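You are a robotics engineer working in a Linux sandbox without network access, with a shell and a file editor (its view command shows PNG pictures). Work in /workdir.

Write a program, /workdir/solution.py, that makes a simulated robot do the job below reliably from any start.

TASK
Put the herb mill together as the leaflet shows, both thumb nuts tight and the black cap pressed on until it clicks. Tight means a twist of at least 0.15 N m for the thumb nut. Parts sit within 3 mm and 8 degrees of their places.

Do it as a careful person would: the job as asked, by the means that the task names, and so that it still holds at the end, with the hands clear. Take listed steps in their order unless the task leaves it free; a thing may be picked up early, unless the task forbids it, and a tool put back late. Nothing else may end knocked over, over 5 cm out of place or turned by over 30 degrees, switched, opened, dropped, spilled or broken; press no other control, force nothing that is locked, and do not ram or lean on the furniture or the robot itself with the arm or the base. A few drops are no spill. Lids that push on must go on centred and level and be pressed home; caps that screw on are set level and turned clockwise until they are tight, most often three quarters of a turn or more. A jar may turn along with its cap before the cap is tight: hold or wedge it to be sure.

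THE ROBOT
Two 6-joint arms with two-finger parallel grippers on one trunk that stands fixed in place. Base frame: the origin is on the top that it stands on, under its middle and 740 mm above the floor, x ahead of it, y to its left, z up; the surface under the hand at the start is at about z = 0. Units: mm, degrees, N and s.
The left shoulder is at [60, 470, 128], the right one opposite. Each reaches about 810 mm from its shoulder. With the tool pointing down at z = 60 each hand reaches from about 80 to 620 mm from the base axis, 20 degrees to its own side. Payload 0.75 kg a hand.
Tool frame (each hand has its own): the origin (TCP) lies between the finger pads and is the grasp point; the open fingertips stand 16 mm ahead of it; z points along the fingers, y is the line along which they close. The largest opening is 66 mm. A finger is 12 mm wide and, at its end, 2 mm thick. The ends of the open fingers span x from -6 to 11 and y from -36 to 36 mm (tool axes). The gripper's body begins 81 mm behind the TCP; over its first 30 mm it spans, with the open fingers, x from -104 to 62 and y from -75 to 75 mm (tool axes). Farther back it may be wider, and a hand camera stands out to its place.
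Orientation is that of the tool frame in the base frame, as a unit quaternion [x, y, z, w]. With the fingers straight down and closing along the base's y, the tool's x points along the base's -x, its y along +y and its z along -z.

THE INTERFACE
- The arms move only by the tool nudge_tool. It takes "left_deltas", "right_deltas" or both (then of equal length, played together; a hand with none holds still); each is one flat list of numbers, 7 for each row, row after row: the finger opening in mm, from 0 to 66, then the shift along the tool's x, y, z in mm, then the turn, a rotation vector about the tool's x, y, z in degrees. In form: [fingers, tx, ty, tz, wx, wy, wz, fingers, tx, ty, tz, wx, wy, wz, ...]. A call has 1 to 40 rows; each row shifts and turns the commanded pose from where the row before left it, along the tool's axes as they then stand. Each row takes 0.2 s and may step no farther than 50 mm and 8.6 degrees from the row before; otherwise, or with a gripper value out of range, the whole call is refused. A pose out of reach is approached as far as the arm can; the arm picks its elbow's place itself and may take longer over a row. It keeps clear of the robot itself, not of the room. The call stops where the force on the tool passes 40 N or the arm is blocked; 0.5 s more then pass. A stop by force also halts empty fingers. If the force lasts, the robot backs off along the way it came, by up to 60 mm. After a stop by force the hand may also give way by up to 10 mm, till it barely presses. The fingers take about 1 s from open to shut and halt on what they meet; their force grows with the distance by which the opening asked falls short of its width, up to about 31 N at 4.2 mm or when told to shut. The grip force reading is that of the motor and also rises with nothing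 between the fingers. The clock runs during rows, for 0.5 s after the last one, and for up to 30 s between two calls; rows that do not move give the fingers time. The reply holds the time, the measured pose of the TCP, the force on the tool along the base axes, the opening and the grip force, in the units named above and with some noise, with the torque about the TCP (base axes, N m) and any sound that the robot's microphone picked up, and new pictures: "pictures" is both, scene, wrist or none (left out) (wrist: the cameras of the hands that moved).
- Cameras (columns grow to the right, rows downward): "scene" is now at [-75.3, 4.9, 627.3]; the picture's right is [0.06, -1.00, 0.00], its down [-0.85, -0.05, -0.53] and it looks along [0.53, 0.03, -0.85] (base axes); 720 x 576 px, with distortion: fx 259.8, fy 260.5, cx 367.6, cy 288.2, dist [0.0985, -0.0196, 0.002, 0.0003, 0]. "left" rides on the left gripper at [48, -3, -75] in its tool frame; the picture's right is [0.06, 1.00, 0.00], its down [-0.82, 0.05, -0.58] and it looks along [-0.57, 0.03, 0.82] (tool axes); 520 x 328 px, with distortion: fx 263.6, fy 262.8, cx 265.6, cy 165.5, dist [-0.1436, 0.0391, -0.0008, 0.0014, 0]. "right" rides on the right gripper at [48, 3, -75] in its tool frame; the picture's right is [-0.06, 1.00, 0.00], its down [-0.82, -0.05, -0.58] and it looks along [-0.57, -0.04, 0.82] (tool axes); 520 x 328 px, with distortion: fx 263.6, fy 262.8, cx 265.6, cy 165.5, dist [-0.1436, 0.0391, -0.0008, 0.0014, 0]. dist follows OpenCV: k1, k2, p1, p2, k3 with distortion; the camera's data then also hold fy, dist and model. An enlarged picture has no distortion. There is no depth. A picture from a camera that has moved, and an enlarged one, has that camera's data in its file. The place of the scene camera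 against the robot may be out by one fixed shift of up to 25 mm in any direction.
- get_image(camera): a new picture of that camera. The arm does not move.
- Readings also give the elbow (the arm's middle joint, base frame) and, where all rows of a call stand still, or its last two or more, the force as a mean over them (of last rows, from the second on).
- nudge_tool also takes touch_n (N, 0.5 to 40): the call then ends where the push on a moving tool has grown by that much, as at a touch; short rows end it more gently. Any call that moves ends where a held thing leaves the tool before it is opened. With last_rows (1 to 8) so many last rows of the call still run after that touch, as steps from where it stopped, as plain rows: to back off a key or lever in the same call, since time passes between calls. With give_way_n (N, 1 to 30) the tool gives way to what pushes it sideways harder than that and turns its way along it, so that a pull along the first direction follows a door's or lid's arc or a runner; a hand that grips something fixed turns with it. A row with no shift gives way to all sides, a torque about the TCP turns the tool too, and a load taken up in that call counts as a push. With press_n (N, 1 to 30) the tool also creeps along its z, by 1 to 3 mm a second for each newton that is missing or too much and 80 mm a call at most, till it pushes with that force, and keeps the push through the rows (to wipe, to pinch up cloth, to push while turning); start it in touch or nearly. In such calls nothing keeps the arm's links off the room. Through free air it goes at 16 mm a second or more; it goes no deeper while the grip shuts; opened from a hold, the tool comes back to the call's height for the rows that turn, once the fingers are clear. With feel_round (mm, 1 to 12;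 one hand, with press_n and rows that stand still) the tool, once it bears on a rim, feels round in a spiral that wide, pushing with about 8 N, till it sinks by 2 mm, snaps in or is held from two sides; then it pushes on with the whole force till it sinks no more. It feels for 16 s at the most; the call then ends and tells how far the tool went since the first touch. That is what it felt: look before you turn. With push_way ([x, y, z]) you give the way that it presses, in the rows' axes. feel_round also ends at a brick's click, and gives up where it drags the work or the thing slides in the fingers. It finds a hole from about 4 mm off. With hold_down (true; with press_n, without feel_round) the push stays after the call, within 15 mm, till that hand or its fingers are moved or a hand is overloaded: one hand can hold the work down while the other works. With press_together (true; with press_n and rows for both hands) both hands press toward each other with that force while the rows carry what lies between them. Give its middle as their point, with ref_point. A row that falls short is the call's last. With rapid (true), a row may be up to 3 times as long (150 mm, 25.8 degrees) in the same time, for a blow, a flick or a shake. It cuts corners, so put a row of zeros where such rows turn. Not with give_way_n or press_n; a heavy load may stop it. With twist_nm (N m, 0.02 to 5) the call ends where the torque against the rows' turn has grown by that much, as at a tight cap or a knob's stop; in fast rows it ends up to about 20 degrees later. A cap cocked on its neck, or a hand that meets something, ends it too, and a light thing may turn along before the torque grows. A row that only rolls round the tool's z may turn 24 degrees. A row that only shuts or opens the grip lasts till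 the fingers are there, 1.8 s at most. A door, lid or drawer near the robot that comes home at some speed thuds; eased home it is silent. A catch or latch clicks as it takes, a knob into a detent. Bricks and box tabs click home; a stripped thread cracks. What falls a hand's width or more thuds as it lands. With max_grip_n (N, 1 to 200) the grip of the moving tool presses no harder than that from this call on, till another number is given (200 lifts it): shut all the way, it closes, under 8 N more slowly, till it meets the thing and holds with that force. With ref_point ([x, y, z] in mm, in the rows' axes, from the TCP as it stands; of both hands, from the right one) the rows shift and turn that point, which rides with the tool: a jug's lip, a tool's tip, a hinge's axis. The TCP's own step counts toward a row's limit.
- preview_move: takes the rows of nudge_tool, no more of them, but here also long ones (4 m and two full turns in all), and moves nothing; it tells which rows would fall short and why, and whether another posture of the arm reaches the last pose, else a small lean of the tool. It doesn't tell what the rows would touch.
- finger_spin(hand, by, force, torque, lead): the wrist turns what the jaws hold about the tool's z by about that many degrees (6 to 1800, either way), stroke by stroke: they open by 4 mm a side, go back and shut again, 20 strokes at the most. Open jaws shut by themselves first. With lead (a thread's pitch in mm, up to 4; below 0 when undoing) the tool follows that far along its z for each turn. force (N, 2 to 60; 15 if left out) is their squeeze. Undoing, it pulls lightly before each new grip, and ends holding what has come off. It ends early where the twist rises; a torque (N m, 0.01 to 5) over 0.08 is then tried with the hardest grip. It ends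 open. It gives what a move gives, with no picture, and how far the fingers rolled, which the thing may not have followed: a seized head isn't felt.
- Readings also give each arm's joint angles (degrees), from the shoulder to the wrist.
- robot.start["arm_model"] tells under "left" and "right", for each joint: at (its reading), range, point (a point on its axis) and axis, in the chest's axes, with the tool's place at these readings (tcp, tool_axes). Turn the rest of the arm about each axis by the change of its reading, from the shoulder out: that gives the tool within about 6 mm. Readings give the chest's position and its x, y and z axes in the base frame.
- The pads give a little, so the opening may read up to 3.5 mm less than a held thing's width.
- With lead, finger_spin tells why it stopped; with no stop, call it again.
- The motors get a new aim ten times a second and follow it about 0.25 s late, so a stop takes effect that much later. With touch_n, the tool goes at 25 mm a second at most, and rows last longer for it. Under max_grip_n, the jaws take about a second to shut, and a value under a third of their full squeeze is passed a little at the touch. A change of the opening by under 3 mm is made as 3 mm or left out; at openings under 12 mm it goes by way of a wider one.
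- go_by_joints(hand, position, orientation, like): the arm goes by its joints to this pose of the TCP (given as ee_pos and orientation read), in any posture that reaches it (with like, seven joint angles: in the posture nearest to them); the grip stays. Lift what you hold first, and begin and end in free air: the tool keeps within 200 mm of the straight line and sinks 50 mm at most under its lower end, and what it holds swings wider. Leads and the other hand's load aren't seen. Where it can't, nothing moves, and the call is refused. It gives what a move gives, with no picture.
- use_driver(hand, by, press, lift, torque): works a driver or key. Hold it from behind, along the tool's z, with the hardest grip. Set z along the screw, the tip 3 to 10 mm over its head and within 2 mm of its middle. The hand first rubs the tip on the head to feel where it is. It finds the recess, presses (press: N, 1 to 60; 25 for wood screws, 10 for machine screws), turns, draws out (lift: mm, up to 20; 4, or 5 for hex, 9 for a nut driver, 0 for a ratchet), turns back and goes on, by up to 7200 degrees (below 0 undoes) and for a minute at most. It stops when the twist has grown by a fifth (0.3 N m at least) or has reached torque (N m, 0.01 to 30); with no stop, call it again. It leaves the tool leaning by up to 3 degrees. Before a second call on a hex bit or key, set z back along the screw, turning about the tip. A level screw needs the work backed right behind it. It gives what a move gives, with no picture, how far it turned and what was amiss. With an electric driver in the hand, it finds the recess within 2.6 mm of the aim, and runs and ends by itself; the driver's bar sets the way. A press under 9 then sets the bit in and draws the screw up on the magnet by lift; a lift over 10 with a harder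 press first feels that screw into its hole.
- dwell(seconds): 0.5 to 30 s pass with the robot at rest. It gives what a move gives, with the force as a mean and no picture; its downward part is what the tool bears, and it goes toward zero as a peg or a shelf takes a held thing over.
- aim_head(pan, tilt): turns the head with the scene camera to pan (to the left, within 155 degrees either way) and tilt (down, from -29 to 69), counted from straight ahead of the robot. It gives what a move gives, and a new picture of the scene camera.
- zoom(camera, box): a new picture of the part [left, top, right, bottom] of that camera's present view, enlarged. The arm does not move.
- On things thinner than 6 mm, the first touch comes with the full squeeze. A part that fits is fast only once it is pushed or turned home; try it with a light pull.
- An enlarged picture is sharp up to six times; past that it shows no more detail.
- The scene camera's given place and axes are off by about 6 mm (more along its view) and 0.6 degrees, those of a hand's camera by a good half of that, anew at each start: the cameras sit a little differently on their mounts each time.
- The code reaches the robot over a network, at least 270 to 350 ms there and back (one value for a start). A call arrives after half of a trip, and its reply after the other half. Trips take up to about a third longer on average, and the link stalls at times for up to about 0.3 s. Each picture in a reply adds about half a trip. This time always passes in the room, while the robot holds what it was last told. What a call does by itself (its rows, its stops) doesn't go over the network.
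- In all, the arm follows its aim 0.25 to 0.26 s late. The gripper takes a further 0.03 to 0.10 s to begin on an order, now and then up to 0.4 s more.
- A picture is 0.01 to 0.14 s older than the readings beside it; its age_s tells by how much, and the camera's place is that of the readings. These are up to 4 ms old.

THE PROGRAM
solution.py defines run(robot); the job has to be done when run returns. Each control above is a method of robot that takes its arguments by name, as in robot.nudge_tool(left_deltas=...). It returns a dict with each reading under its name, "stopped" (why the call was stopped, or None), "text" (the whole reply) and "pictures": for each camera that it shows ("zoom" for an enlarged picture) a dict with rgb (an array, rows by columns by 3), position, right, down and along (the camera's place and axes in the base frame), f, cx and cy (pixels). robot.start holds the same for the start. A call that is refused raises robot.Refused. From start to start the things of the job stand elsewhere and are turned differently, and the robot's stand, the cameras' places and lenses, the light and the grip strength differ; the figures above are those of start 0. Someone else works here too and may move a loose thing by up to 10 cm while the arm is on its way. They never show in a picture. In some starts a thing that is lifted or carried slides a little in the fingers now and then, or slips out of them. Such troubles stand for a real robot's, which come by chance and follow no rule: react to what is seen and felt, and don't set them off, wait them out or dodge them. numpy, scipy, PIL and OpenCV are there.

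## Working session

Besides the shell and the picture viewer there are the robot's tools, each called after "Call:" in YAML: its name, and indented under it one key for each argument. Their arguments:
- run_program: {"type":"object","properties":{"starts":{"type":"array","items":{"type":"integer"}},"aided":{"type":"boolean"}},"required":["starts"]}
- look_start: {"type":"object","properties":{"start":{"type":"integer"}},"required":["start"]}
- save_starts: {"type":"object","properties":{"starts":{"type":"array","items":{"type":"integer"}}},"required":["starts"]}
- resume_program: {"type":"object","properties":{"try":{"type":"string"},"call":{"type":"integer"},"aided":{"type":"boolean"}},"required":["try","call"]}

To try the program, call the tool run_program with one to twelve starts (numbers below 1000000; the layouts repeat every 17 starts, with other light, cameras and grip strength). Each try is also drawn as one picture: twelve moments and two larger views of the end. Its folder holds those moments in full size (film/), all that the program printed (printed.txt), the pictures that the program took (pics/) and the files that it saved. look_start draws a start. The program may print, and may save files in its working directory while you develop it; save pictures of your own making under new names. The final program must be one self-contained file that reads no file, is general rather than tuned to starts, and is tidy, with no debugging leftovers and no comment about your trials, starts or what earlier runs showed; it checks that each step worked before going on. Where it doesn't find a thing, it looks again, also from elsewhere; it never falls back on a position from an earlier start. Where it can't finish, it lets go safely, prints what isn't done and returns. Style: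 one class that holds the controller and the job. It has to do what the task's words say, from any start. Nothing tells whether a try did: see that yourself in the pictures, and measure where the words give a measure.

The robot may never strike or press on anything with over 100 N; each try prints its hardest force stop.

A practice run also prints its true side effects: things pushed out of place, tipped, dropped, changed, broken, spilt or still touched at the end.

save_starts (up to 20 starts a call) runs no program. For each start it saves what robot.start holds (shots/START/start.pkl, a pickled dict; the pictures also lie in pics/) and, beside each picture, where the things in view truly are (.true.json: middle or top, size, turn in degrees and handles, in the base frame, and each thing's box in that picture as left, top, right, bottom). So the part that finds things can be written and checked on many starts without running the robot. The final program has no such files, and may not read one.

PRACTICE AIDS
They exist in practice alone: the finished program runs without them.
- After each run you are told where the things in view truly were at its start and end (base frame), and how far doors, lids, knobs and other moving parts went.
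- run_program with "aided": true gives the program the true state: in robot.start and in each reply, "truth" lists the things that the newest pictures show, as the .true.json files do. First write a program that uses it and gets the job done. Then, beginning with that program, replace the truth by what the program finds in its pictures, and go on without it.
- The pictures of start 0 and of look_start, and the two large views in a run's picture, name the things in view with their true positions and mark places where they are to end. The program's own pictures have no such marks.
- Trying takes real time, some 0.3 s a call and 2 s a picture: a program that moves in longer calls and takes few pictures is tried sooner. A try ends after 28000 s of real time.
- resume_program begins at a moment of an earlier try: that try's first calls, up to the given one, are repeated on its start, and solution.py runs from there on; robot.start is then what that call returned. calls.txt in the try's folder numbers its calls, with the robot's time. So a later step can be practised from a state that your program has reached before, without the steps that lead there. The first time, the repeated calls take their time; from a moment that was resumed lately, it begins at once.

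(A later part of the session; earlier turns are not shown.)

```bash
cd /workdir/dev; cat src/10_geometry.py src/20_shapes.py
```

```text
"""Put the herb mill together with two soft arms, guided by their cameras.

Things are found by fitting edge models of them to the pictures. All poses are
4 x 4 matrices in the mill's frame: the origin lies on the table under the
spindle, x points away from the robot and z up. Units are mm, degrees and N.
"""
import re
from contextlib import suppress
from functools import lru_cache, partial
from itertools import product
from types import SimpleNamespace as Record

import cv2
import numpy as np
from scipy.optimize import least_squares
from scipy.spatial import ConvexHull, cKDTree
from scipy.spatial.transform import Rotation

AHEAD, LEFT, UP = np.eye(3)
HOME = np.eye(4)


# ------------------------------------------------------------------ poses

def turn(vector):
    return cv2.Rodrigues(np.radians(np.asarray(vector, float)))[0]


def rotvec(pose):
    return Rotation.from_matrix(pose[:3, :3]).as_rotvec(degrees=True)


def frame(place=(0, 0, 0), axes=None):
    pose = np.eye(4)
    pose[:3, 3] = place
    if axes is not None:
        pose[:3, :3] = axes
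    return pose


def upright(place, yaw=0.0):
    return frame(place, turn(UP * yaw))


def inverse(pose):
    return frame(-pose[:3, :3].T @ pose[:3, 3], pose[:3, :3].T)


def carry(pose, points):
    return np.asarray(points, float) @ pose[:3, :3].T + pose[:3, 3]


def shifted(pose, change):
    """The pose moved by change[:3] and turned about its origin by change[3:]."""
    return frame(pose[:3, 3] + change[:3], turn(change[3:6]) @ pose[:3, :3])


def difference(pose, other):
    """The change that takes the other pose to this one."""
    return np.r_[pose[:3, 3] - other[:3, 3], rotvec(pose @ inverse(other))]


def raised(pose, height):
    return frame(UP * height) @ pose


def pointing(yaw, lean):
    """Tool axes with the fingers down, leaning forward in the direction yaw."""
    return turn(UP * yaw) @ turn([0, -lean, 0]) @ np.diag([-1.0, 1.0, -1.0])


def heading(vector):
    return np.degrees(np.arctan2(vector[1], vector[0]))


def slant(pose):
    return np.degrees(np.arccos(np.clip(pose[2, 2], -1, 1)))


def wrap(angle, period=360):
    return (angle + period / 2) % period - period / 2


def norm(vectors):
    return np.linalg.norm(vectors, axis=-1)


def unit(vectors):
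    return vectors / (norm(vectors)[..., None] + 1e-12)


# ----------------------------------------------------------------- shapes
# A loft is a stack of closed rings of corners; a solid is a set of lofts.

def lathe(profile, at=(0, 0), sides=40, phase=0):
    angle = np.radians(phase + np.arange(sides) * 360 / sides)
    return np.array([np.c_[at[0] + r * np.cos(angle), at[1] + r * np.sin(angle), np.full(sides, z)]
                     for r, z in profile])


def oblong(x0, x1, y0, y1, z):
    return [(x0, y0, z), (x1, y0, z), (x1, y1, z), (x0, y1, z)]


def closed(*rings):
    rings = np.array(rings, float)
    ends = [np.tile(ring.mean(0), (len(ring), 1)) for ring in (rings[0], rings[-1])]
    return np.array([ends[0], *rings, ends[1]])


def prism(corners, z0, z1):
    return closed(*[np.c_[corners, np.full(len(corners), z)] for z in (z0, z1)])


def block(x0, x1, y0, y1, z0, z1):
    return closed(oblong(x0, x1, y0, y1, z0), oblong(x0, x1, y0, y1, z1))


def tongue(start, end, radius):
    """The outline of a strip along x with a round end."""
    angle = np.linspace(-np.pi / 2, np.pi / 2, 11)
    return np.r_[np.c_[end + radius * np.cos(angle), radius * np.sin(angle)],
                 [(start, radius), (start, -radius)]]


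def mirrored(loft):
    return (loft * [1, -1, 1])[:, ::-1]


def solid(lofts, spacing=1.0, counts=None):
    """The faces of the lofts, and points along their edges with the normals to both sides."""
    faces, normals, edges = [], [], []
    for rings in lofts:
        beside = np.roll(rings, -1, 1)
        quads = np.stack([rings[:-1], beside[:-1], beside[1:], rings[1:]], 2)
        normal = unit(np.cross(quads[:, :, 2] - quads[:, :, 0], quads[:, :, 3] - quads[:, :, 1]))
        first = normal[-1:] if np.allclose(rings[0], rings[-1]) else -normal[:1]
        faces.append(quads.reshape(-1, 4, 3))
        normals.append(normal.reshape(-1, 3))
        for ends, other in ((beside[:-1], np.r_[first, normal[:-1]]), (rings[1:], np.roll(normal, 1, 1))):
            edges.append(np.stack([rings[:-1], ends, other, normal], 2).reshape(-1, 4, 3))
    edges = np.concatenate(edges)
    length = norm(edges[:, 1] - edges[:, 0])
    bend = np.sum(edges[:, 2] * edges[:, 3], 1)
    if counts is None:
        counts = np.maximum(1, np.round(length / spacing)).astype(int) * ((length > 1e-6) & (bend < 0.99999))
    index = np.repeat(np.arange(len(edges)), counts)
    share = (np.arange(len(index)) - (np.cumsum(counts) - counts)[index] + 0.5) / counts[index]
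    start, end, left, right = edges[index].transpose(1, 0, 2)
    return Record(faces=np.concatenate(faces), normals=np.concatenate(normals), counts=counts,
                  points=start + (end - start) * share[:, None], along=unit(end - start),
                  left=left, right=right, crease=bend[index] < 0.88, length=length[index] / counts[index])


def merged(solids):
    """Solids, each at its pose, as one."""
    whole = Record(**{field: np.concatenate([getattr(shape, field) for shape, _ in solids])
                      for field in ("crease", "length")})
    for field in ("faces", "points", "normals", "along", "left", "right"):
        setattr(whole, field, np.concatenate([
            getattr(shape, field) @ pose[:3, :3].T + pose[:3, 3] * (field in ("faces", "points"))
            for shape, pose in solids]))
    return whole


def surface(shape, spacing=3.0):
    """Points spread over the faces of a solid."""
    points = []
    for a, b, c, d in shape.faces:
        u, v = (np.linspace(0, 1, 2 + int(max(norm(p), norm(q)) / spacing))
                for p, q in ((b - a, c - d), (d - a, c - b)))
        near, far = a + u[:, None] * (b - a), d + u[:, None] * (c - d)
        points.append((near + v[:, None, None] * (far - near)).reshape(-1, 3))
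    points = np.concatenate(points)
    return points[np.unique(np.round(points / spacing * 1.2), axis=0, return_index=True)[1]]


def hidden(shape, eye, points):
    """Which of the points the solid hides from the eye."""
    front = np.sum((eye - shape.faces[:, 0]) * shape.normals, 1) > 0
    faces, normals, rays = (a.astype(np.float32) for a in
                            (shape.faces[front] - eye, shape.normals[front], points - eye))
    hit = rays @ normals.T - np.sum(faces[:, 0] * normals, 1) < -0.25
    for k in range(4):
        hit &= rays @ np.cross(faces[:, k], faces[:, (k + 1) % 4]).T <= 1e-3
    return hit.any(1)


# ------------------------------------------------- the mill and its parts

STUD_Y, SPINDLE_TOP, FLOOR, PLATE = 60.0, 168.0, 7.0, 67.1
ORDER = ["spindle", "ring", "hopper", "first nut", "second nut", "lid", "collar", "crank", "cap", "box"]
KIND = {"hopper": "hopper", "box": "box", "lid": "lid", "spindle rest": "rest", "crank": "crank", "ring": "ring",
        "spindle": "spindle", "collar": "collar", "first nut": "nut", "second nut": "nut", "cap": "cap"}
LIKENESS = {"hopper": 0.7, "box": 0.72, "lid": 0.68, "rest": 0.74, "crank": 0.73, "ring": 0.7, "spindle": 0.73,
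            "collar": 0.73, "nut": 0.74, "cap": 0.77}      # the least share of a thing's edges that must fit
EVIDENCE = {"hopper": 250, "box": 200, "lid": 100, "crank": 130, "ring": 80, "spindle": 70,
            "collar": 60, "nut": 33, "cap": 38}      # the least evidence for a fallen part


def mill_lofts():
    corner = np.arctan2(76, 54)
    angle = np.r_[np.linspace(-corner, corner, 13)[:-1], np.linspace(corner, np.pi - corner, 9)[:-1]]
    ways = np.c_[np.cos(np.r_[angle, angle + np.pi]), np.sin(np.r_[angle, angle + np.pi])]
    rim = 1 / np.max(np.abs(ways) / [54, 76], 1)[:, None]
    plate = np.array([np.c_[ways * r, np.full(len(ways), z)] for r, z in (
        (19.5, 57.9), (rim, 57.9), (rim, 67.1), (27.9, 67.1), (27.9, 74.5), (24.5, 74.5), (23.5, 73.5),
        (23.5, 67.4), (19.5, 67.4), (19.5, 57.9))])
    wall = block(-49.5, 50, 30.1, 44.7, 6.5, 57.9)
    stud = lathe([(8.6, 67.1), (8.1, 75.3), (3.1, 75.3), (3.1, 87.4), (2.5, 88), (0, 88)], (0, STUD_Y), 24)
    return [plate, wall, mirrored(wall), stud, mirrored(stud), block(-77.9, 55.8, -56, 56, 0, 6.5),
            block(-11.9, 11.9, -78.2, 78.2, 0, 2.1), block(-49.5, -39, -30.1, 30.1, 48, 57.9),
            lathe([(9.3, 50), (9.3, 67.8), (5.6, 67.8), (3.8, 66), (3.8, 50)], sides=32)]


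def spindle_lofts():
    return [lathe([(0, 0), (2.7, 0), (3.7, 1), (3.7, 15.1), (14.9, 15.1), (6.1, 35.4), (4.8, 35.4), (4.8, 92.6),
                   (4.1, 93.4), (0, 93.4)], sides=32),
            lathe([(4.5, 93.4), (4.5, 105.1), (3, 106.4), (0, 106.4)], sides=6, phase=30),
            lathe([(3, 106.4), (3, 114), (2, 115), (0, 115)], sides=24)]


def hopper_lofts():
    ear = prism(tongue(25, STUD_Y, 9.55), 0, 5.9)
    hole = lathe([(3.21, 5.91), (3.2, 5.91), (3.2, 0)], (STUD_Y, 0), 20)
    bridge = block(9.3, 34, -2.8, 2.8, 42, 45.7)
    return [lathe([(25, 0), (28.1, 0), (28.1, 12.1), (20.7, 12.4), (36.1, 35.9), (36.1, 48), (33.1, 48),
                   (33.1, 35.9), (17.7, 12.4), (25, 0)]),
            lathe([(4.9, 36), (10.3, 36), (10.3, 48), (4.9, 48), (4.9, 36)], sides=24),
            *[loft * [s, s, 1] for loft in (ear, hole, bridge) for s in (1, -1)]]


def crank_lofts():
    return [lathe([(0, 0), (9.1, 0), (9.1, 12), (0, 12)], sides=32), block(7, 65.2, -5.6, 5.6, 0.1, 3.1),
            lathe([(4.56, 12.01), (4.55, 12.01), (4.55, 9)], sides=6, phase=30),
            lathe([(5.9, 3.1), (5.9, 8.6), (10.85, 17.3), (10.85, 28), (6, 33), (0, 33)], (57.6, 0), 32)]


def box_lofts():
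    def ring(front, back, side, cut, z):
        return [(front, -side, z), (back - 2.3 * cut, -side, z), (back, cut - side, z), (back, side - cut, z),
                (back - 2.3 * cut, side, z), (front, side, z)]

    knob = lathe([(0, -52.5), (7.1, -52.5), (7.7, -51.9), (7.7, -42.6), (3.8, -42.6), (3.8, -35.5)], (0, 20), 20)
    return [closed(*[ring(-35.5, 52.5, 29, 2.6, z) for z in (0, 38)],
                   *[ring(-27.3, 46.6, 24.9, 0.1, z) for z in (38, 4.8)]), knob[..., [2, 0, 1]]]


def leaflet_lofts():
    return [closed(oblong(-96, -93, -210, 210, 1), oblong(53, 56, -210, 210, 265)), block(-90, 96, -210, 210, 0, 2)]


LOFTS = {
    "mill": mill_lofts(), "leaflet": leaflet_lofts(), "spindle": spindle_lofts(), "hopper": hopper_lofts(),
    "crank": crank_lofts(), "box": box_lofts(),
    "rest": [block(-32, 32, -32, 32, 0, 22), lathe([(4.51, 22.01), (4.5, 22.01), (4.5, 17)])],
    "ring": [lathe([(16.5, 0), (23, 0), (23, 19), (22, 20), (17.4, 20), (12.9, 11.8), (16.5, 0)])],
    "nut": [lathe([(3.2, 0), (7.2, 0), (7.2, 4.3), (11.6, 4.3), (11.6, 14), (3.2, 14), (3.2, 0)])],
    "lid": [lathe([(5.2, 0), (37, 0), (37, 3), (12.1, 3), (12.1, 15), (5.2, 15), (5.2, 0)])],
    "collar": [lathe([(5.15, 0), (16.3, 0), (16.3, 10), (6.3, 10), (5.15, 8.8), (5.15, 0)])],
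    "cap": [lathe([(3.1, 5), (3.1, 1.1), (4.2, 0), (8.8, 0), (8.8, 11.4), (5, 15), (0, 15)])],
}
SHAPES = {kind: solid(lofts, {"mill": 1.5, "leaflet": 4}.get(kind, 1)) for kind, lofts in LOFTS.items()}
SPACING = {kind: {"mill": 4.5, "leaflet": 10}.get(kind, 3) for kind in SHAPES}
CLOUDS = {kind: surface(shape, SPACING[kind]) for kind, shape in SHAPES.items()}
# For each part that is held about its axis: the width there, the height of the grip from above and from
# below, the lowest height for the fingertips, and the best lean of the hand (below 0 its camera is on top).
GRIPS = {"spindle": (9.6, 66, 66, 45, 24), "ring": (46, 15, 4, 8.6, 16), "hopper": (20.6, 43.5, 6, 36, -16),
         "nut": (23.2, 9, 7.5, 3.5, 0), "lid": (24.2, 10, 7, 4.4, -24), "collar": (33.3, 6.5, 3.5, 1.4, -24),
         "crank": (16, 7.5, 4, 1.6, -24), "cap": (17.5, 8, 3.5, 2, -24)}
# The height of each part in its place, and the heights above that at which it meets a hole or a pin.
SEATS = {"spindle": (52.7, [15.1]), "ring": (67.5, [100, 7]), "hopper": (76, [56, 12]), "nut": (82, [6]),
         "lid": (124, [44]), "collar": (139, [29]), "crank": (149, [19, 10]), "cap": (161, [7])}
BOX_DEPTH = 88.0    # how far the box goes into the mill
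KNOB = np.array([-53.0, 0.0, 20.0])     # the end of the box's knob
CRANK_KNOB = np.array([57.6, 0.0, 22.6])    # the middle of the crank's knob
STROKE = 40.0       # how far the fingers can turn a nut beside the hopper
TWIST = 0.22        # N m that a nut has to withstand; 0.15 counts as tight
PERIOD = {"box": 360, "crank": 360, "leaflet": 360, "hopper": 180, "rest": 90}     # of the looks of what is not round


# ------------------------------------------------------------ the gripper

def finger_rings(opening, thickness):
    return np.array([[(-33, 7, -54), (36, 7, -54), (36, 21, -54), (-33, 21, -54)],
                     [(-15.6, 3.1, -14), (15.5, 3.1, -14), (15.5, thickness[0], -14), (-15.6, thickness[1], -14)],
                     [(-4.5, 0, 16), (5.7, 0, 16), (5.7, thickness[2], 16), (-4.5, thickness[2], 16)]]
                    ) + [0, opening / 2, 0]


def finger_solid(opening):
    """The fingers as their own camera sees them; only the edges near the tips are kept."""
    finger = closed(*finger_rings(opening, (5.7, 14.9, 0.55)))
    shape = solid([finger, mirrored(finger)], 0.7)
    near = shape.points[:, 2] > -13.9
    for field in ("points", "along", "left", "right", "crease", "length"):
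        setattr(shape, field, getattr(shape, field)[near])
    return shape


@lru_cache(maxsize=None)
def hand_hull(opening):
    """Six-sided blocks that enclose the hand, as planes in the tool's frame; its body has room to spare."""
    rings = finger_rings(opening, (11.5, 11.5, 2))
    finger = [closed(*rings[:2]), closed(*rings[1:]), block(-28, 28, opening / 2, opening / 2 + 28, -76, -52)]
    lofts = [*finger, *map(mirrored, finger), block(-41, 39, -78, 78, -112, -70), block(30, 71, -17, 17, -107, -69),
             block(-113, -30, -28, 28, -159, -95), block(-43, 43, -41, 41, -240, -112)]
    shape = solid(lofts, 1000)
    keep = np.tile(np.isin(np.arange(12), (0, 4, 5, 6, 7, 8)), len(lofts))
    normals = shape.normals[keep]
    return Record(normals=normals.astype(np.float32),
                  corners=np.concatenate([loft[1:3].reshape(-1, 3) for loft in lofts]),
                  levels=np.max(shape.faces[keep] @ normals[..., None], (1, 2)).astype(np.float32))


def hull_gap(hull, pose, cloud):
    """How far the hull, at the pose, keeps from the points."""
    points = (cloud - pose[:3, 3].astype(np.float32)) @ pose[:3, :3].astype(np.float32)
    points = points[np.all((points > hull.corners.min(0) - 30) & (points < hull.corners.max(0) + 30), 1)]
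    heights = hull.normals @ points.T - hull.levels[:, None]
    return float(heights.reshape(len(heights) // 6, 6, -1).max(1).min(initial=30))


def slot(depth):
    """The box's pose with its rear end this far into the mill."""
    return frame([depth - 102, 0, FLOOR])


def in_slot(pose, depth):
    """Whether a box in this pose is in its slot, at least so deep."""
    return slot(depth)[0, 3] < pose[0, 3] < 0 and abs(pose[1, 3]) < 8 and abs(heading(pose[:3, 0])) < 12 and slant(pose) < 12


def gripping(place, axes, past):
    """The tool's pose with the fingertips this far past a place."""
    return frame(place + axes[:, 2] * (past - 16), axes)


def touching_knob(axes):
    """The pose, in the box's frame, in which the shut fingers touch the end of its knob.

    Fingers that lean toward it lie against it with their sides, so that their thin tips do not dig in.
    """
    tool = gripping(KNOB, axes, np.clip(4 + 28 * axes[0, 2], 3, 13.5))
    while hull_gap(hand_hull(0), tool, CLOUDS["box"]) < 0:
        tool = frame([-1, 0, 0]) @ tool
    return tool


def seat_at(pose, *passes, cost=0):
    return Record(pose=pose, passes=passes, cost=cost)


def period(kind, pose):
    """The turn on the table after which a thing looks the same again; 0 if every turn does."""
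    return PERIOD.get(kind, 0) if abs(pose[2, 2]) > 0.98 else 360


def twins(kind):
    """The turns about its own axis that leave a round part as it is."""
    return np.array([HOME] if kind in PERIOD else [upright([0, 0, 0], yaw) for yaw in range(0, 360, 15)])


@lru_cache(maxsize=None)
def stances(kind):
    """The poses in which a part can rest on the table and that look unlike each other, the upright one first."""
    found, cloud = [HOME], CLOUDS[kind]
    faces = np.unique(ConvexHull(SHAPES[kind].faces.reshape(-1, 3)).equations.round(4), axis=0)
    heights = -(faces[:, :3] @ cloud.mean(0) + faces[:, 3])
    for face, height in sorted(zip(faces, heights), key=lambda entry: entry[1]):
        foot, down = cloud.mean(0) + height * face[:3], unit(face[:3])
        if kind not in PERIOD:
            down = np.array([norm(down[:2]), 0, down[2]])
        axes = turn([0, 180 - slant(frame(axes=np.tile(down, (3, 1)))), 0]) @ turn(UP * -heading(down))
        if np.all(faces[:, :3] @ foot + faces[:, 3] < 0.02) and all(axes[2] @ other[2, :3] < 0.95 for other in found):
            found.append(frame(UP * -(cloud @ axes[2]).min(), axes))
    return [stance for stance in found if stance[2, 3] < 54 and abs(wrap(slant(stance), 90)) < 35
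            and (kind != "collar" or slant(stance) < 170)]      # the collar is the same either way up


def resting(kind, pose):
    """The steady stances to put a part down in that lead no farther from upright than its pose is."""
    if kind == "spindle":       # it topples from its tip
        return stances(kind)[1:]
    return [stance for stance in stances(kind)
            if slant(stance) < slant(pose) + 20 and (70 < slant(stance) < 100 or abs(stance[2, 2]) > 0.85)]


def box_grasps(fallen):
    """Grasps across the box, and on its front wall."""
    for lean, yaw in product(range(-175, 176, 7), (0, 180)):
        steep = max(0, min(abs(lean), 180 - abs(lean)) - 40) / 15
        if abs(lean) < 65:
            yield from ((gripping([x, 0, 26], pointing(yaw, lean), 8), 58, 66, steep) for x in (-28, -16))
            yield from ((gripping([-31.4, y, 34.5], pointing(yaw + 90, lean), 4), 8.2, 20, 2 + steep) for y in (-14, 0, 14))
        elif fallen:
            yield gripping([-16, 0, 12], pointing(yaw, lean), 6), 58, 66, steep


def round_grasps(kind, fallen):
    """Grasps across a part's axis; to right a fallen part, also from its side and from below."""
    width, above, below, floor, best = GRIPS[kind]
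    yaws = {"crank": range(30, 360, 60), "hopper": range(0, 360, 15)}.get(kind, [0])    # the crank's hub has six flats
    ways = [(range(0, 57, 8), yaws, width, UP * above, above - floor)]
    if fallen:
        ways += [((48, 56) * (floor > 2), yaws, width, UP * above, above - 1.5),
                 ((90,), yaws, width, UP * (above + below) / 2, np.inf),
                 ((116, 124, 132, 140, 160, 180), yaws, 56.2 if kind == "hopper" else width, UP * below,
                  min(CLOUDS[kind][:, 2].max() - below - 1.5, 9))]
    if fallen and kind == "crank":
        ways += [(range(0, 181, 12), range(0, 360, 30), 21.7, CRANK_KNOB, 9)]
    for leans, yaws, width, place, room in ways:
        for lean, yaw in product(leans, yaws):
            across, along = np.sin(np.radians(lean)), abs(np.cos(np.radians(lean)))
            past = min((room - 5.7 * across) / along,
                       max((width / 2 - 1.5 - 5.7 * along) / across, 4) if across > 0.7 else 16)
            for way in {lean, -lean}:
                yield (gripping(place, pointing(yaw, way), past), width, min(width + 14, 66),
                       min(abs(way - best), 80) / 20 + (lean > 45) + 0.2 * max(0, 4 - past))


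@lru_cache(maxsize=None)
def grasps(kind, fallen=False):
    """The ways to hold a part: the tool's pose in the part's frame, the width held and the opening before."""
    cloud, usable = CLOUDS[kind].astype(np.float32), []
    for pose, width, opening, cost in box_grasps(fallen) if kind == "box" else round_grasps(kind, fallen):
        if all(hull_gap(hand_hull(opening), pose @ frame(UP * -back), cloud) > 0.8 for back in (0, 12, 25)):
            cramped = max(0, 6 - hull_gap(hand_hull(opening + 2), raised(pose, 5), cloud))
            usable.append(Record(pose=pose, width=width, opening=opening, cost=cost + 0.5 * cramped))
    return usable
```

```bash
cd /workdir/dev; cat src/40_arm.py src/50_controller.py
```

```text
# --------------------------------------------------------------- the arms

SIDES = {"left": 1, "right": -1}
SHOULDER = np.array([60.0, 470.0, 128.0])
UPPER_ARM, FOREARM, HAND = np.array([59.55, 300.0]), 300.0, 199.7
LINKS = np.array([(0, 0, 0), (59.55, 0, 300), (200, 0, 0), (100, 0, 0), (104.7, 0, 0), (95, 0, 0)])
FLANGE = np.array([[0.0, 0, 1], [0, 1, 0], [-1, 0, 0]])
JOINT_LOW = np.array([-62, -90, 22, -100, 15, -168])
JOINT_HIGH = np.array([76, 64, 170, 100, 116, 168])
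STIFFNESS = np.array([43, 265, 227, 78, 37, 10.4])      # N m per radian


def chain(side, q):
    """The tool's pose in the base frame, with each joint's place and axis."""
    sign = SIDES[side]
    axes, place, points, ways = np.eye(3), SHOULDER * [1, sign, 1], [], []
    for way, angle, link in zip(([0, 0, -sign], [0, 1, 0], [0, 1, 0], [-sign, 0, 0], [0, 1, 0], [-sign, 0, 0]),
                                q - [0, 0, 90, 0, 0, 0], LINKS):
        points.append(place)
        ways.append(axes @ way)
        axes = axes @ turn(np.multiply(way, angle))
        place = place + axes @ link
    return Record(pose=frame(place, axes @ FLANGE), points=np.array(points), axes=np.array(ways))


def joints_for(side, poses):
    """The joint angles that give a pose in the base frame (or each of many), or that come nearest to it."""
    sign, upper = SIDES[side], norm(UPPER_ARM)
    x, y, z = np.moveaxis(poses[..., :3, 3] - HAND * poses[..., :3, 2] - SHOULDER * [1, sign, 1], -1, 0)
    out = np.hypot(x, y)
    span = np.hypot(out, z)
    rise = np.arctan2(z, out) + np.arccos(np.clip((upper ** 2 + span ** 2 - FOREARM ** 2) / (2 * upper * span), -1, 1))
    shoulder = np.radians(heading(UPPER_ARM)) - rise
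    yaw, pitch = np.arctan2(y, x), np.arctan2(upper * np.sin(rise) - z, out - upper * np.cos(rise))
    ahead, left, up = np.moveaxis(poses[..., :3, :3] @ FLANGE.T, (-2, -1), (0, 1))
    ahead, left = np.cos(yaw) * ahead + np.sin(yaw) * left, np.cos(yaw) * left - np.sin(yaw) * ahead
    ahead, up = np.cos(pitch) * ahead - np.sin(pitch) * up, np.cos(pitch) * up + np.sin(pitch) * ahead
    return np.degrees(np.stack([-sign * yaw, shoulder, pitch - shoulder + np.pi / 2, -sign * np.arctan2(left[0], -up[0]),
                                np.arccos(np.clip(ahead[0], -1, 1)), -sign * np.arctan2(ahead[1], ahead[2])], -1))


def strain(q):
    """How awkward a posture is: it grows as joints near their limits, and is infinite beyond them."""
    room = np.minimum(q - JOINT_LOW, JOINT_HIGH - q)
    return np.where(room > 0, [3, 1, 5, 1, 3, 2] * np.exp(-np.abs(room) / [3, 8, 14, 25, 9, 9]), np.inf).sum(-1)


def within_limits(q):
    return bool(strain(q) < np.inf)


def jacobian(side, q, point=(0, 0, 0)):
    """How a point of the tool shifts (mm) and turns (degrees) for a degree of each joint."""
    arm = chain(side, q)
    return np.r_[np.radians(np.cross(arm.axes, carry(arm.pose, point) - arm.points)).T, arm.axes.T]


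def gravity(side, q):
    """The torque (N m) that the arm's weight puts on each joint."""
    arm = chain(side, q)
    p = arm.points
    centres = [0.25 * p[1] + 0.75 * p[2], (p[2] + p[3]) / 2, (p[3] + p[4]) / 2, (p[4] + p[5]) / 2,
               carry(arm.pose, [-8, 0, -95])]
    torque = np.zeros(6)
    for link, (mass, centre) in enumerate(zip((0.8, 0.32, 0.41, 0.12, 0.75), centres), 2):
        torque[:link] += mass * 9.81e-3 * np.sum(arm.axes * np.cross(UP, centre - p), 1)[:link]
    return torque


def trunk_cloud():
    """Points on the camera mast and on the feet of the arms."""
    mast = lathe([(48, 0), (48, 60), (40, 60), (40, 620)], sides=16)
    feet = [lathe([(112, 0), (112, 15), (75, 15), (75, 150), (0, 170)], SHOULDER[:2] * [1, sign], 24)
            for sign in (1, -1)]
    return surface(solid([mast, *feet], 1000), 12)


TRUNK = trunk_cloud()


# ---------------------------------------------------------------- the job

PARKED = np.array([20.0, -20.0, 70.0, 0.0, 100.0, 0.0])
ATTEMPTS = 9            # at each part
SIDE_LIMIT = 590.0      # no part of an arm goes farther than this to the side of the base


class Trouble(Exception):
    """A step did not go as it should."""


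class Stuck(Trouble):
    """There seems to be no way to go on."""


class MillAssembler:
    """Controls both arms and their cameras, and assembles the mill with them."""

    def __init__(self, robot):
        self.robot = robot
        self.state = robot.start
        self.base = HOME            # the robot's base
        self.head_error = HOME      # takes the head camera's read pose to its true one
        self.things = {}            # name: Record(kind, pose) of all that stands on the table or the mill
        self.fitted = []            # the names of the parts that are in their places
        self.vacant = []            # the places at which a part was expected, but did not show from close by
        self.tried = []             # the part, the hand and its direction of each attempt at the mill
        self.last_held = np.zeros(3)    # where a part was last known to be in a hand
        self.snapped = False        # whether the microphone has picked up a click
        self.arms = [self.new_arm(side) for side in SIDES]

    # ---------------------------------------------------------- readings

    def new_arm(self, side):
        read = self.read_pose(side)
        return Record(
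            side=side, q=joints_for(side, read), aim=read, adrift=True, opening=66.0, held=None,
            mount=inverse(read) @ make_view(self.state["pictures"][side]).pose,
            errors=np.zeros(15), sightings=[], finger_fit=None, local=HOME,
            friction=np.array([[0, -0.2, -0.2, -0.7, -1.0, 0], np.zeros(6), [0.25, 0.45, 0.45, 0.15, 0.15, 0.25]]).T,
            doubt=np.tile(np.diag([0.1, 0.3, 0.12]) ** 2, (6, 1, 1)))

    def read_pose(self, side):
        return frame(self.state[side + "_ee_pos"], Rotation.from_quat(self.state[side + "_orientation"]).as_matrix())

    def call(self, control, **arguments):
        reply = getattr(self.robot, control)(**arguments)
        self.snapped |= bool(re.search(r"heard:.*(snap|click)", reply["text"]))
        if "left_ee_pos" in reply:
            self.state = reply
            for arm in self.arms:
                arm.q = joints_for(arm.side, self.read_pose(arm.side))
                if arm.held:
                    self.last_held = self.load(arm)[:3, 3]
        return reply

    def width(self, arm):
        return self.state[arm.side + "_gripper_width"]

    def tool(self, arm, q=None, errors=None):
        """Where the tool truly is at the given or the present joint readings."""
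        errors = arm.errors if errors is None else errors
        reading = chain(arm.side, (arm.q if q is None else q) + errors[3:9]).pose
        return arm.local @ frame(errors[:3]) @ self.base @ reading

    def joints(self, arm, pose):
        """The joint readings at which the tool truly has the pose."""
        return joints_for(arm.side, inverse(arm.local @ frame(arm.errors[:3]) @ self.base) @ pose) - arm.errors[3:9]

    def camera_mount(self, arm, errors=None):
        return shifted(arm.mount, (arm.errors if errors is None else errors)[9:])

    def other(self, arm):
        return self.arms[arm is self.arms[0]]

    # ------------------------------------------------------------ moving

    def lag_terms(self, arm, q, ways):
        """What each joint's lag behind its aim depends on: its load, a constant, and its way of turning."""
        load = gravity(arm.side, q)
        return np.c_[load, np.ones(6), ways * [1, 0.3 + 0.14 * abs(load[1]), 1, 1, 1, 1]]

    def lag(self, arm, q, ways):
        return np.sum(self.lag_terms(arm, q, ways) * arm.friction, 1)

    def learn_lag(self, arm, before, ways, runs):
        """Update each joint's sag and friction from where it came to rest."""
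        terms = self.lag_terms(arm, arm.q, ways)
        surprise = joints_for(arm.side, arm.aim) - arm.q - self.lag(arm, arm.q, ways)
        for j in np.flatnonzero(ways):
            moved = runs[j] > 0.6 or (arm.q[j] - before[j]) * ways[j] > 0.08
            if moved or surprise[j] * ways[j] > 0:
                doubt = arm.doubt[j] + np.diag([0, 0.05 + min(runs[j], 20) * 0.01, 0.02]) ** 2
                gain = doubt @ terms[j] / (terms[j] @ doubt @ terms[j] + 0.1 ** 2)
                arm.friction[j] += gain * (surprise[j] + (0 if moved else 0.05 * ways[j]))
                arm.doubt[j] = doubt - np.outer(gain, terms[j] @ doubt)

    def play(self, arm, aims, still=1, **options):
        """Send the arm through the aims (joint angles). Returns why it stopped, if it did."""
        rows = []
        for aim in aims:
            pose = chain(arm.side, aim).pose
            step, arm.aim = inverse(arm.aim) @ pose, pose
            shift, swing = step[:3, 3], rotvec(step)
            count = int(max(norm(shift) / 45, norm(swing) / 8.2)) + 1
            rows += [[arm.opening, *(shift @ turn(swing * k / count) / count), *(swing / count)] for k in range(count)]
        rows += [[arm.opening, 0, 0, 0, 0, 0, 0]] * still
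        for first in range(0, len(rows), 40):
            stopped = self.nudge(arm, np.ravel(rows[first:first + 40]), **options)
            if stopped:
                return stopped
        return None

    def nudge(self, arm, rows, **options):
        """Play rows of the robot's own kind. Returns why it stopped, if it did."""
        reply = self.call("nudge_tool", **{arm.side + "_deltas": rows.tolist()}, **options)
        stopped = reply["stopped"] or ("out of reach" if "out of reach" in reply["text"] else None)
        if stopped:
            arm.aim, arm.adrift = self.read_pose(arm.side), True
            arm.doubt[:, 1, 1] += 1.0
            if "left the tool" in stopped and arm.held:
                name, arm.held = arm.held.name, None
                raise Trouble(f"the {name} slipped out of the fingers")
        return stopped

    def follow(self, arm, path, push=None, free=True, still=1):
        """Follow a path of joint readings, aiming ahead of each joint by its sag and friction.

        push is a force to be exerted at the end; free means that nothing is touched.
        """
        before, last, ways, runs, aims = arm.q, arm.q, np.zeros(6), np.zeros(6), []
        for q in path:
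            moving = np.abs(q - last) > 0.04
            new_ways = np.where(moving, np.sign(q - last), ways)
            runs = runs * (new_ways == ways) + np.abs(q - last) * moving
            ways, last = new_ways, np.where(moving, q, last)
            aims.append(q + self.lag(arm, q, ways))
        if len(path) > 1:
            first = path[min(2, len(path) - 1)] - before
            aims.insert(0, before + self.lag(arm, before, 0.7 * np.sign(first) * (np.abs(first) > 0.1)))
        if push is not None:
            aims[-1] = aims[-1] + self.give(arm, push)
        stopped = self.play(arm, aims, still)
        if stopped:
            raise (Stuck if "force" in stopped else Trouble)(f"the {arm.side} arm was stopped: {stopped}")
        if free and push is None:
            self.learn_lag(arm, before, ways, runs)

    def give(self, arm, force):
        """How far each joint's aim must lie ahead for the fingertips to exert the force."""
        torque = jacobian(arm.side, arm.q, UP * 12)[:3].T @ np.degrees(force) / 1000
        return np.degrees(torque / STIFFNESS)

    def line(self, arm, start, end, step=8.0):
        """The joint readings along a straight line between two poses of the tool."""
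        change = difference(end, start)
        count = int(max(norm(change[:3]) / step, norm(change[3:]) / 5)) + 1
        return [self.joints(arm, shifted(start, change * k / count)) for k in range(1, count + 1)]

    def slide(self, arm, pose, step=8.0, **options):
        self.follow(arm, self.line(arm, self.tool(arm), pose, step), **options)

    def settle(self, arm, pose, point=(0, 0, 0), within=0.3, height=1.5):
        """Bring a point of the tool to where the pose has it; the last bit is done with three joints."""
        for _ in range(7):
            miss = carry(pose, point) - carry(self.tool(arm), point)
            swing = norm(difference(pose, self.tool(arm))[3:])
            if norm(miss[:2]) < within and abs(miss[2]) < height and swing < 1.5:
                break
            if norm(miss[:2]) > 2.5 or abs(miss[2]) > 5 or swing > 1.5:
                self.follow(arm, [self.joints(arm, pose)])
            else:
                self.follow(arm, [arm.q + self.fine_step(arm, miss, point, abs(miss[2]) > 0.6 * height)])

    def fine_step(self, arm, shift, point, with_shoulder=True):
        """A small shift of a point of the tool, made by the wrist and, for the height, the shoulder."""
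        used = [1, 3, 4] if with_shoulder else [3, 4]
        slopes = (self.base[:3, :3] @ jacobian(arm.side, arm.q + arm.errors[3:9], point)[:3])[:len(used), used]
        step = np.zeros(6)
        step[used] = np.linalg.solve(slopes.T @ slopes + 0.05 * np.eye(len(used)), slopes.T @ shift[:len(used)])
        return step

    def set_fingers(self, arm, opening, **options):
        arm.opening = float(opening)
        self.play(arm, [], still=2, **options)

    def take_up_aim(self, arm):
        """Give the arm an absolute aim, so that the steps that follow start from a known one."""
        aim = arm.q + self.lag(arm, arm.q, np.zeros(6))
        pose = chain(arm.side, aim).pose
        try:
            self.call("go_by_joints", hand=arm.side, position=pose[:3, 3].tolist(),
                      orientation=Rotation.from_matrix(pose[:3, :3]).as_quat().tolist(),
                      like=np.insert(aim, 2, 0).tolist())
            arm.aim, arm.adrift = pose, False
        except self.robot.Refused:
            arm.adrift = True

    # ---------------------------------------------------- keeping clear

    def surroundings(self, without=()):
        """Points on all that the hands must keep clear of."""
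        clouds = [carry(thing.pose, CLOUDS[thing.kind]) for name, thing in self.things.items() if name not in without]
        cloud = np.concatenate(clouds + [carry(self.base, TRUNK)]).astype(np.float32)
        return Record(cloud=cloud, tree=cKDTree(cloud))

    def clearance(self, arm, q, room, opening=None):
        """The least distance from the arm at these readings to its surroundings and the table.

        With an opening given, the hand counts as empty and open so wide; else it counts as it is.
        """
        if not within_limits(q):
            return -99.0
        pose, links = self.tool(arm, q), chain(arm.side, q + arm.errors[3:9])
        hull = hand_hull(round(max(self.width(arm), arm.opening) if opening is None else opening))
        corners = carry(pose, hull.corners)
        forearm = links.points[2] + np.linspace(0, 1, 6)[:, None] * (links.points[4] - links.points[2])
        gaps = [hull_gap(hull, pose, room.cloud), norm(forearm[:, :2]).min() - 85, corners[:, 2].min(),
                SIDE_LIMIT - np.abs(carry(inverse(self.base), corners)[:, 1]).max(),
                SIDE_LIMIT - 65 - np.abs(forearm[:, 1]).max()]
        if arm.held and opening is None:
            gaps.append(self.load_gap(arm.held.kind, pose @ arm.held.pose, room))
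        return min(gaps)

    @staticmethod
    def load_gap(kind, pose, room, table=True):
        points = carry(pose, CLOUDS[kind][::max(1, len(CLOUDS[kind]) // 250)])
        return min(room.tree.query(points, distance_upper_bound=30)[0].min(), points[:, 2].min() if table else 30, 30)

    def swing(self, arm, start, end, step):
        """Evenly spaced readings between two postures, about the step (mm) apart at the tool."""
        reach = norm(jacobian(arm.side, (start + end) / 2)[:3] @ (end - start))
        count = int(max(reach / step, norm((end - start)[[0, 3, 4, 5]]) / (0.25 * step))) + 1
        return [start + (end - start) * k / count for k in range(1, count + 1)]

    def route(self, arm, goal, margin):
        """The shortest clear way to a posture, over raised or drawn-in postures at its two ends."""
        room = self.surroundings()
        ends = [Record(q=q, at=self.tool(arm, q)[:3, 3], gap=self.clearance(arm, q, room)) for q in (arm.q, goal)]
        checked = {}

        def clear(a, b, wanted):
            key = (a.tobytes(), b.tobytes(), wanted)
            if key not in checked:
                checked[key] = all(self.clearance(arm, q, room) > min(
                    wanted, *[end.gap - 1.5 + 0.12 * norm(self.tool(arm, q)[:3, 3] - end.at) for end in ends])
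                    for q in self.swing(arm, a, b, 14)[::-1])
            return checked[key]

        def stops(q):
            lifted = [self.joints(arm, raised(self.tool(arm, q), h)) for h in (30, 60, 100, 140, 190)]
            drawn = [p + share * (np.r_[p[0], PARKED[1:5], p[5]] - p)
                     for p in (q, lifted[1]) for share in (0.25, 0.5, 1)]
            return [q] + [p for p in lifted + drawn + [PARKED] if within_limits(p)]

        ways = sorted(([arm.q, a, b, goal] for a, b in product(stops(arm.q), stops(goal))),
                      key=lambda way: norm(np.diff(way, axis=0) * [1, 1, 1, 0.4, 0.4, 0.3]).sum())
        for wanted, (start, a, b, end) in product((margin, margin / 2, 2), ways):
            if clear(start, a, wanted) and clear(b, end, wanted) and clear(a, b, wanted):
                return [(p, q) for p, q in ((start, a), (a, b), (b, end)) if p is not q]
        raise Trouble(f"no clear way for the {arm.side} arm")

    def travel(self, arm, goal):
        """Go to a pose of the tool, or a posture, round whatever is in the way."""
        arm.local = HOME
        goal = self.joints(arm, goal) if goal.ndim == 2 else goal
        if np.abs(goal - arm.q).max() < 0.5:
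            return
        if arm.adrift and self.clearance(arm, arm.q, self.surroundings()) > 15:
            self.take_up_aim(arm)
        path = []
        for start, end in self.route(arm, goal, 14 if arm.held else 28):
            path += self.swing(arm, start, end, 20 if arm.held else 28)
            path.append(path[-1])
        self.follow(arm, path, still=0)

    def park(self, arm):
        if np.abs(arm.q - PARKED).max() > 4:
            self.travel(arm, PARKED.copy())

    # ----------------------------------------------------------- looking

    def look(self, arm, points=None, margin=8.0):
        """A picture from a hand's camera (the head's if arm is None), enlarged round the points."""
        if points is None:
            return self.shoot(arm)
        lens = self.lenses[arm.side if arm else "scene"]
        points = carry(inverse(self.tool(arm) @ self.camera_mount(arm) if arm else self.head_error @ lens.pose), points)
        pixels = np.clip(project(lens, points), 0, lens.size)
        pad = margin * lens.f[0] / max(points[:, 2].mean(), 40)
        return self.shoot(arm, pixels.min(0) - pad, pixels.max(0) + pad)

    def shoot(self, arm, low=None, high=None):
        camera = arm.side if arm else "scene"
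        if low is None:
            picture = self.call("get_image", camera=camera)["pictures"][camera]
        else:
            whole = self.lenses[camera].size
            size = whole * np.clip(np.max((high - low) / whole), 1 / 6, 1)
            corner = np.clip((low + high - size) / 2, 0, whole - size)
            picture = self.call("zoom", camera=camera, box=np.r_[corner, corner + size].tolist())["pictures"]["zoom"]
        view = make_view(picture)
        if arm:
            view.pose = self.tool(arm) @ self.camera_mount(arm)
            view.screens = [(finger_solid(self.width(arm)), self.tool(arm))]
        else:
            view.pose = self.head_error @ view.pose
        return view

    def panorama(self, arm, points, columns, rows):
        """Overlapping enlargements that together show the points."""
        lens = self.lenses[arm.side if arm else "scene"]
        camera = self.tool(arm) @ self.camera_mount(arm) if arm else self.head_error @ lens.pose
        pixels = np.clip(project(lens, carry(inverse(camera), points)), 0, lens.size)
        low, step = pixels.min(0), np.ptp(pixels, axis=0) / [columns, rows]
        return [self.shoot(arm, low + step * (np.array(index) - 0.04), low + step * (np.array(index) + 1.04))
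                for index in np.ndindex(columns, rows)]

    def in_the_way(self, view, place, without=()):
        """The solids that may hide something at the place from this view."""
        eye, found = view.pose[:3, 3], list(view.screens)
        for name, thing in self.things.items():
            cloud = CLOUDS[thing.kind]
            middle = carry(thing.pose, cloud.mean(0))
            share = np.clip((middle - eye) @ (place - eye) / norm(place - eye) ** 2, 0, 1)
            if name not in without and norm(eye + share * (place - eye) - middle) < norm(np.ptp(cloud, axis=0)) / 2 + 60:
                found.append((SHAPES[thing.kind], thing.pose))
        return found

    def vantages(self, arm, point, distance, leans=(0, 20, 40), margin=15.0):
        """Clear postures from which the hand's camera sees the point at this distance, above the fingers."""
        room = self.surroundings()
        ahead = arm.mount[:3, 3] * [1, 0, 1] + distance * np.array([-0.33, 0, 0.94])
        outward = heading(point - carry(self.base, SHOULDER * [1, SIDES[arm.side], 1]))
        for aside, lean in product((0, 30, -30, 60, -60, 100, -100, 140, -140), leans):
            axes = pointing(outward + aside, lean)
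            q = self.joints(arm, frame(point - axes @ ahead, axes))
            if self.clearance(arm, q, room) > margin:
                yield q

    # ------------------------------------------------------- calibration

    def find_mill(self):
        """Find the mill with the head's camera, and make it the origin."""
        self.call("aim_head", pan=0, tilt=60)
        for arm in self.arms:
            self.take_up_aim(arm)
            self.follow(arm, self.swing(arm, arm.q, PARKED, 28))
        view = self.look(None)
        self.lenses = {name: make_view(picture) for name, picture in self.robot.start["pictures"].items()}
        self.lenses["scene"] = view
        shifts, trials = grid(60, 3), []
        for x, y, yaw in product((200, 320, 440), (-120, 0, 120), (-12, 0, 12)):
            scores = sweep(view, view.pose, SHAPES["mill"], upright([x, y, 0], yaw), shifts, 1, count=150)
            trials.append((scores.max(), upright([x, y, 0] + shifts[scores.argmax()], yaw)))
        for _, pose in sorted(trials, key=lambda trial: -trial[0])[:4]:
            close = self.look(None, carry(pose, CLOUDS["mill"]), 25)
            found = resect(close, inverse(pose) @ close.pose, SHAPES["mill"], 25)
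            if found.quality > 0.45:
                self.head_error = found.pose @ inverse(close.pose)
                mill = inverse(self.head_error)
                self.base = inverse(upright(mill[:3, 3] * [1, 1, 0], heading(mill[:3, 0])))
                self.things["mill"] = Record(kind="mill", pose=HOME)
                return
        raise Trouble("the mill was not found")

    def calibrate(self, arm):
        """Learn the errors of the arm's readings from views of its fingers and of the mill."""
        postures = list(self.vantages(arm, UP * 65, 235, (0, 15, 30, 45), 25))
        postures = [q for q in postures if self.tool(arm, q)[2, 3] > 165 and abs(q[5]) < 100]
        done = [min(postures, key=lambda q: norm(q[3:] - [0, 70, 0]))]
        self.travel(arm, done[0])
        self.measure_mount(arm)
        while len(arm.sightings) < 6 and len(done) < 11:
            first = len(arm.sightings) < 2
            self.sight_mill(arm, self.look(arm, CLOUDS["mill"], 45 if first else 15), 55 if first else 15)
            if len(arm.sightings) < 6:
                done.append(max(postures, key=lambda q: min(norm(q - p) for p in done)))
                self.travel(arm, done[-1])
        if len(arm.sightings) < 4:
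            raise Trouble(f"the {arm.side} hand's camera does not see the mill well enough")

    def measure_mount(self, arm):
        """Find how the camera sits on the hand from the fingers at two openings."""
        shots = []
        for opening in (20, 66):
            self.set_fingers(arm, opening)
            shape = finger_solid(self.width(arm))
            shots.append((self.look(arm, carry(self.tool(arm), finger_solid(66).points), 10), shape))
        trials = [np.r_[shift + [0, 0, depth], 0, 0, 0] for shift in grid(6, 1.5) for depth in (-8, -4, 0, 4, 8)]
        shifts = -np.array(trials)[:, :3]
        scores = sum(sweep(view, arm.mount, shape, HOME, shifts, 4) for view, shape in shots)
        start = trials[scores.argmax()]
        result = fit(lambda x: [(view, shifted(arm.mount, start + x), shape, HOME, ()) for view, shape in shots],
                     [4, 4, 4, 0.4, 0.4, 1], (10, 8, 6, 5, 4, 3, 2, 1.5))
        arm.errors[9:] = start + result.x
        arm.finger_fit = (start + result.x, result.covariance + np.diag([0.4, 0.2, 0.4, 0.1, 0.1, 0.1]) ** 2)
        return result

    def sight_mill(self, arm, view, reach):
        """Locate the camera from the mill in the view, and refit the arm's errors to all such sightings."""
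        others = view.screens + [(SHAPES[t.kind], t.pose) for name, t in self.things.items()
                                 if name != "mill" and norm(t.pose[:2, 3]) < 70]
        found = resect(view, view.pose, SHAPES["mill"], reach, others)
        if found.quality > 0.45:
            noise = found.covariance + np.diag([0.4, 0.4, 0.4, 0.1, 0.1, 0.1]) ** 2
            arm.sightings.append((arm.q, found.pose, np.linalg.cholesky(np.linalg.inv(noise)).T))
            self.refit(arm)
        return found

    def refit(self, arm):
        arm.local = HOME
        mount, noise = arm.finger_fit
        trust = np.linalg.cholesky(np.linalg.inv(noise)).T

        def misses(errors):
            seen = [weight @ difference(pose, self.tool(arm, q, errors) @ self.camera_mount(arm, errors))
                    for q, pose, weight in arm.sightings]
            seen = [miss / (1 + (norm(miss) / 8) ** 2) ** 0.25 for miss in seen]
            return np.concatenate([*seen, errors[:9] / [15, 15, 2, 1.5, 1, 1, 2, 2, 2], trust @ (errors[9:] - mount)])

        arm.errors = least_squares(misses, arm.errors, max_nfev=20).x
```

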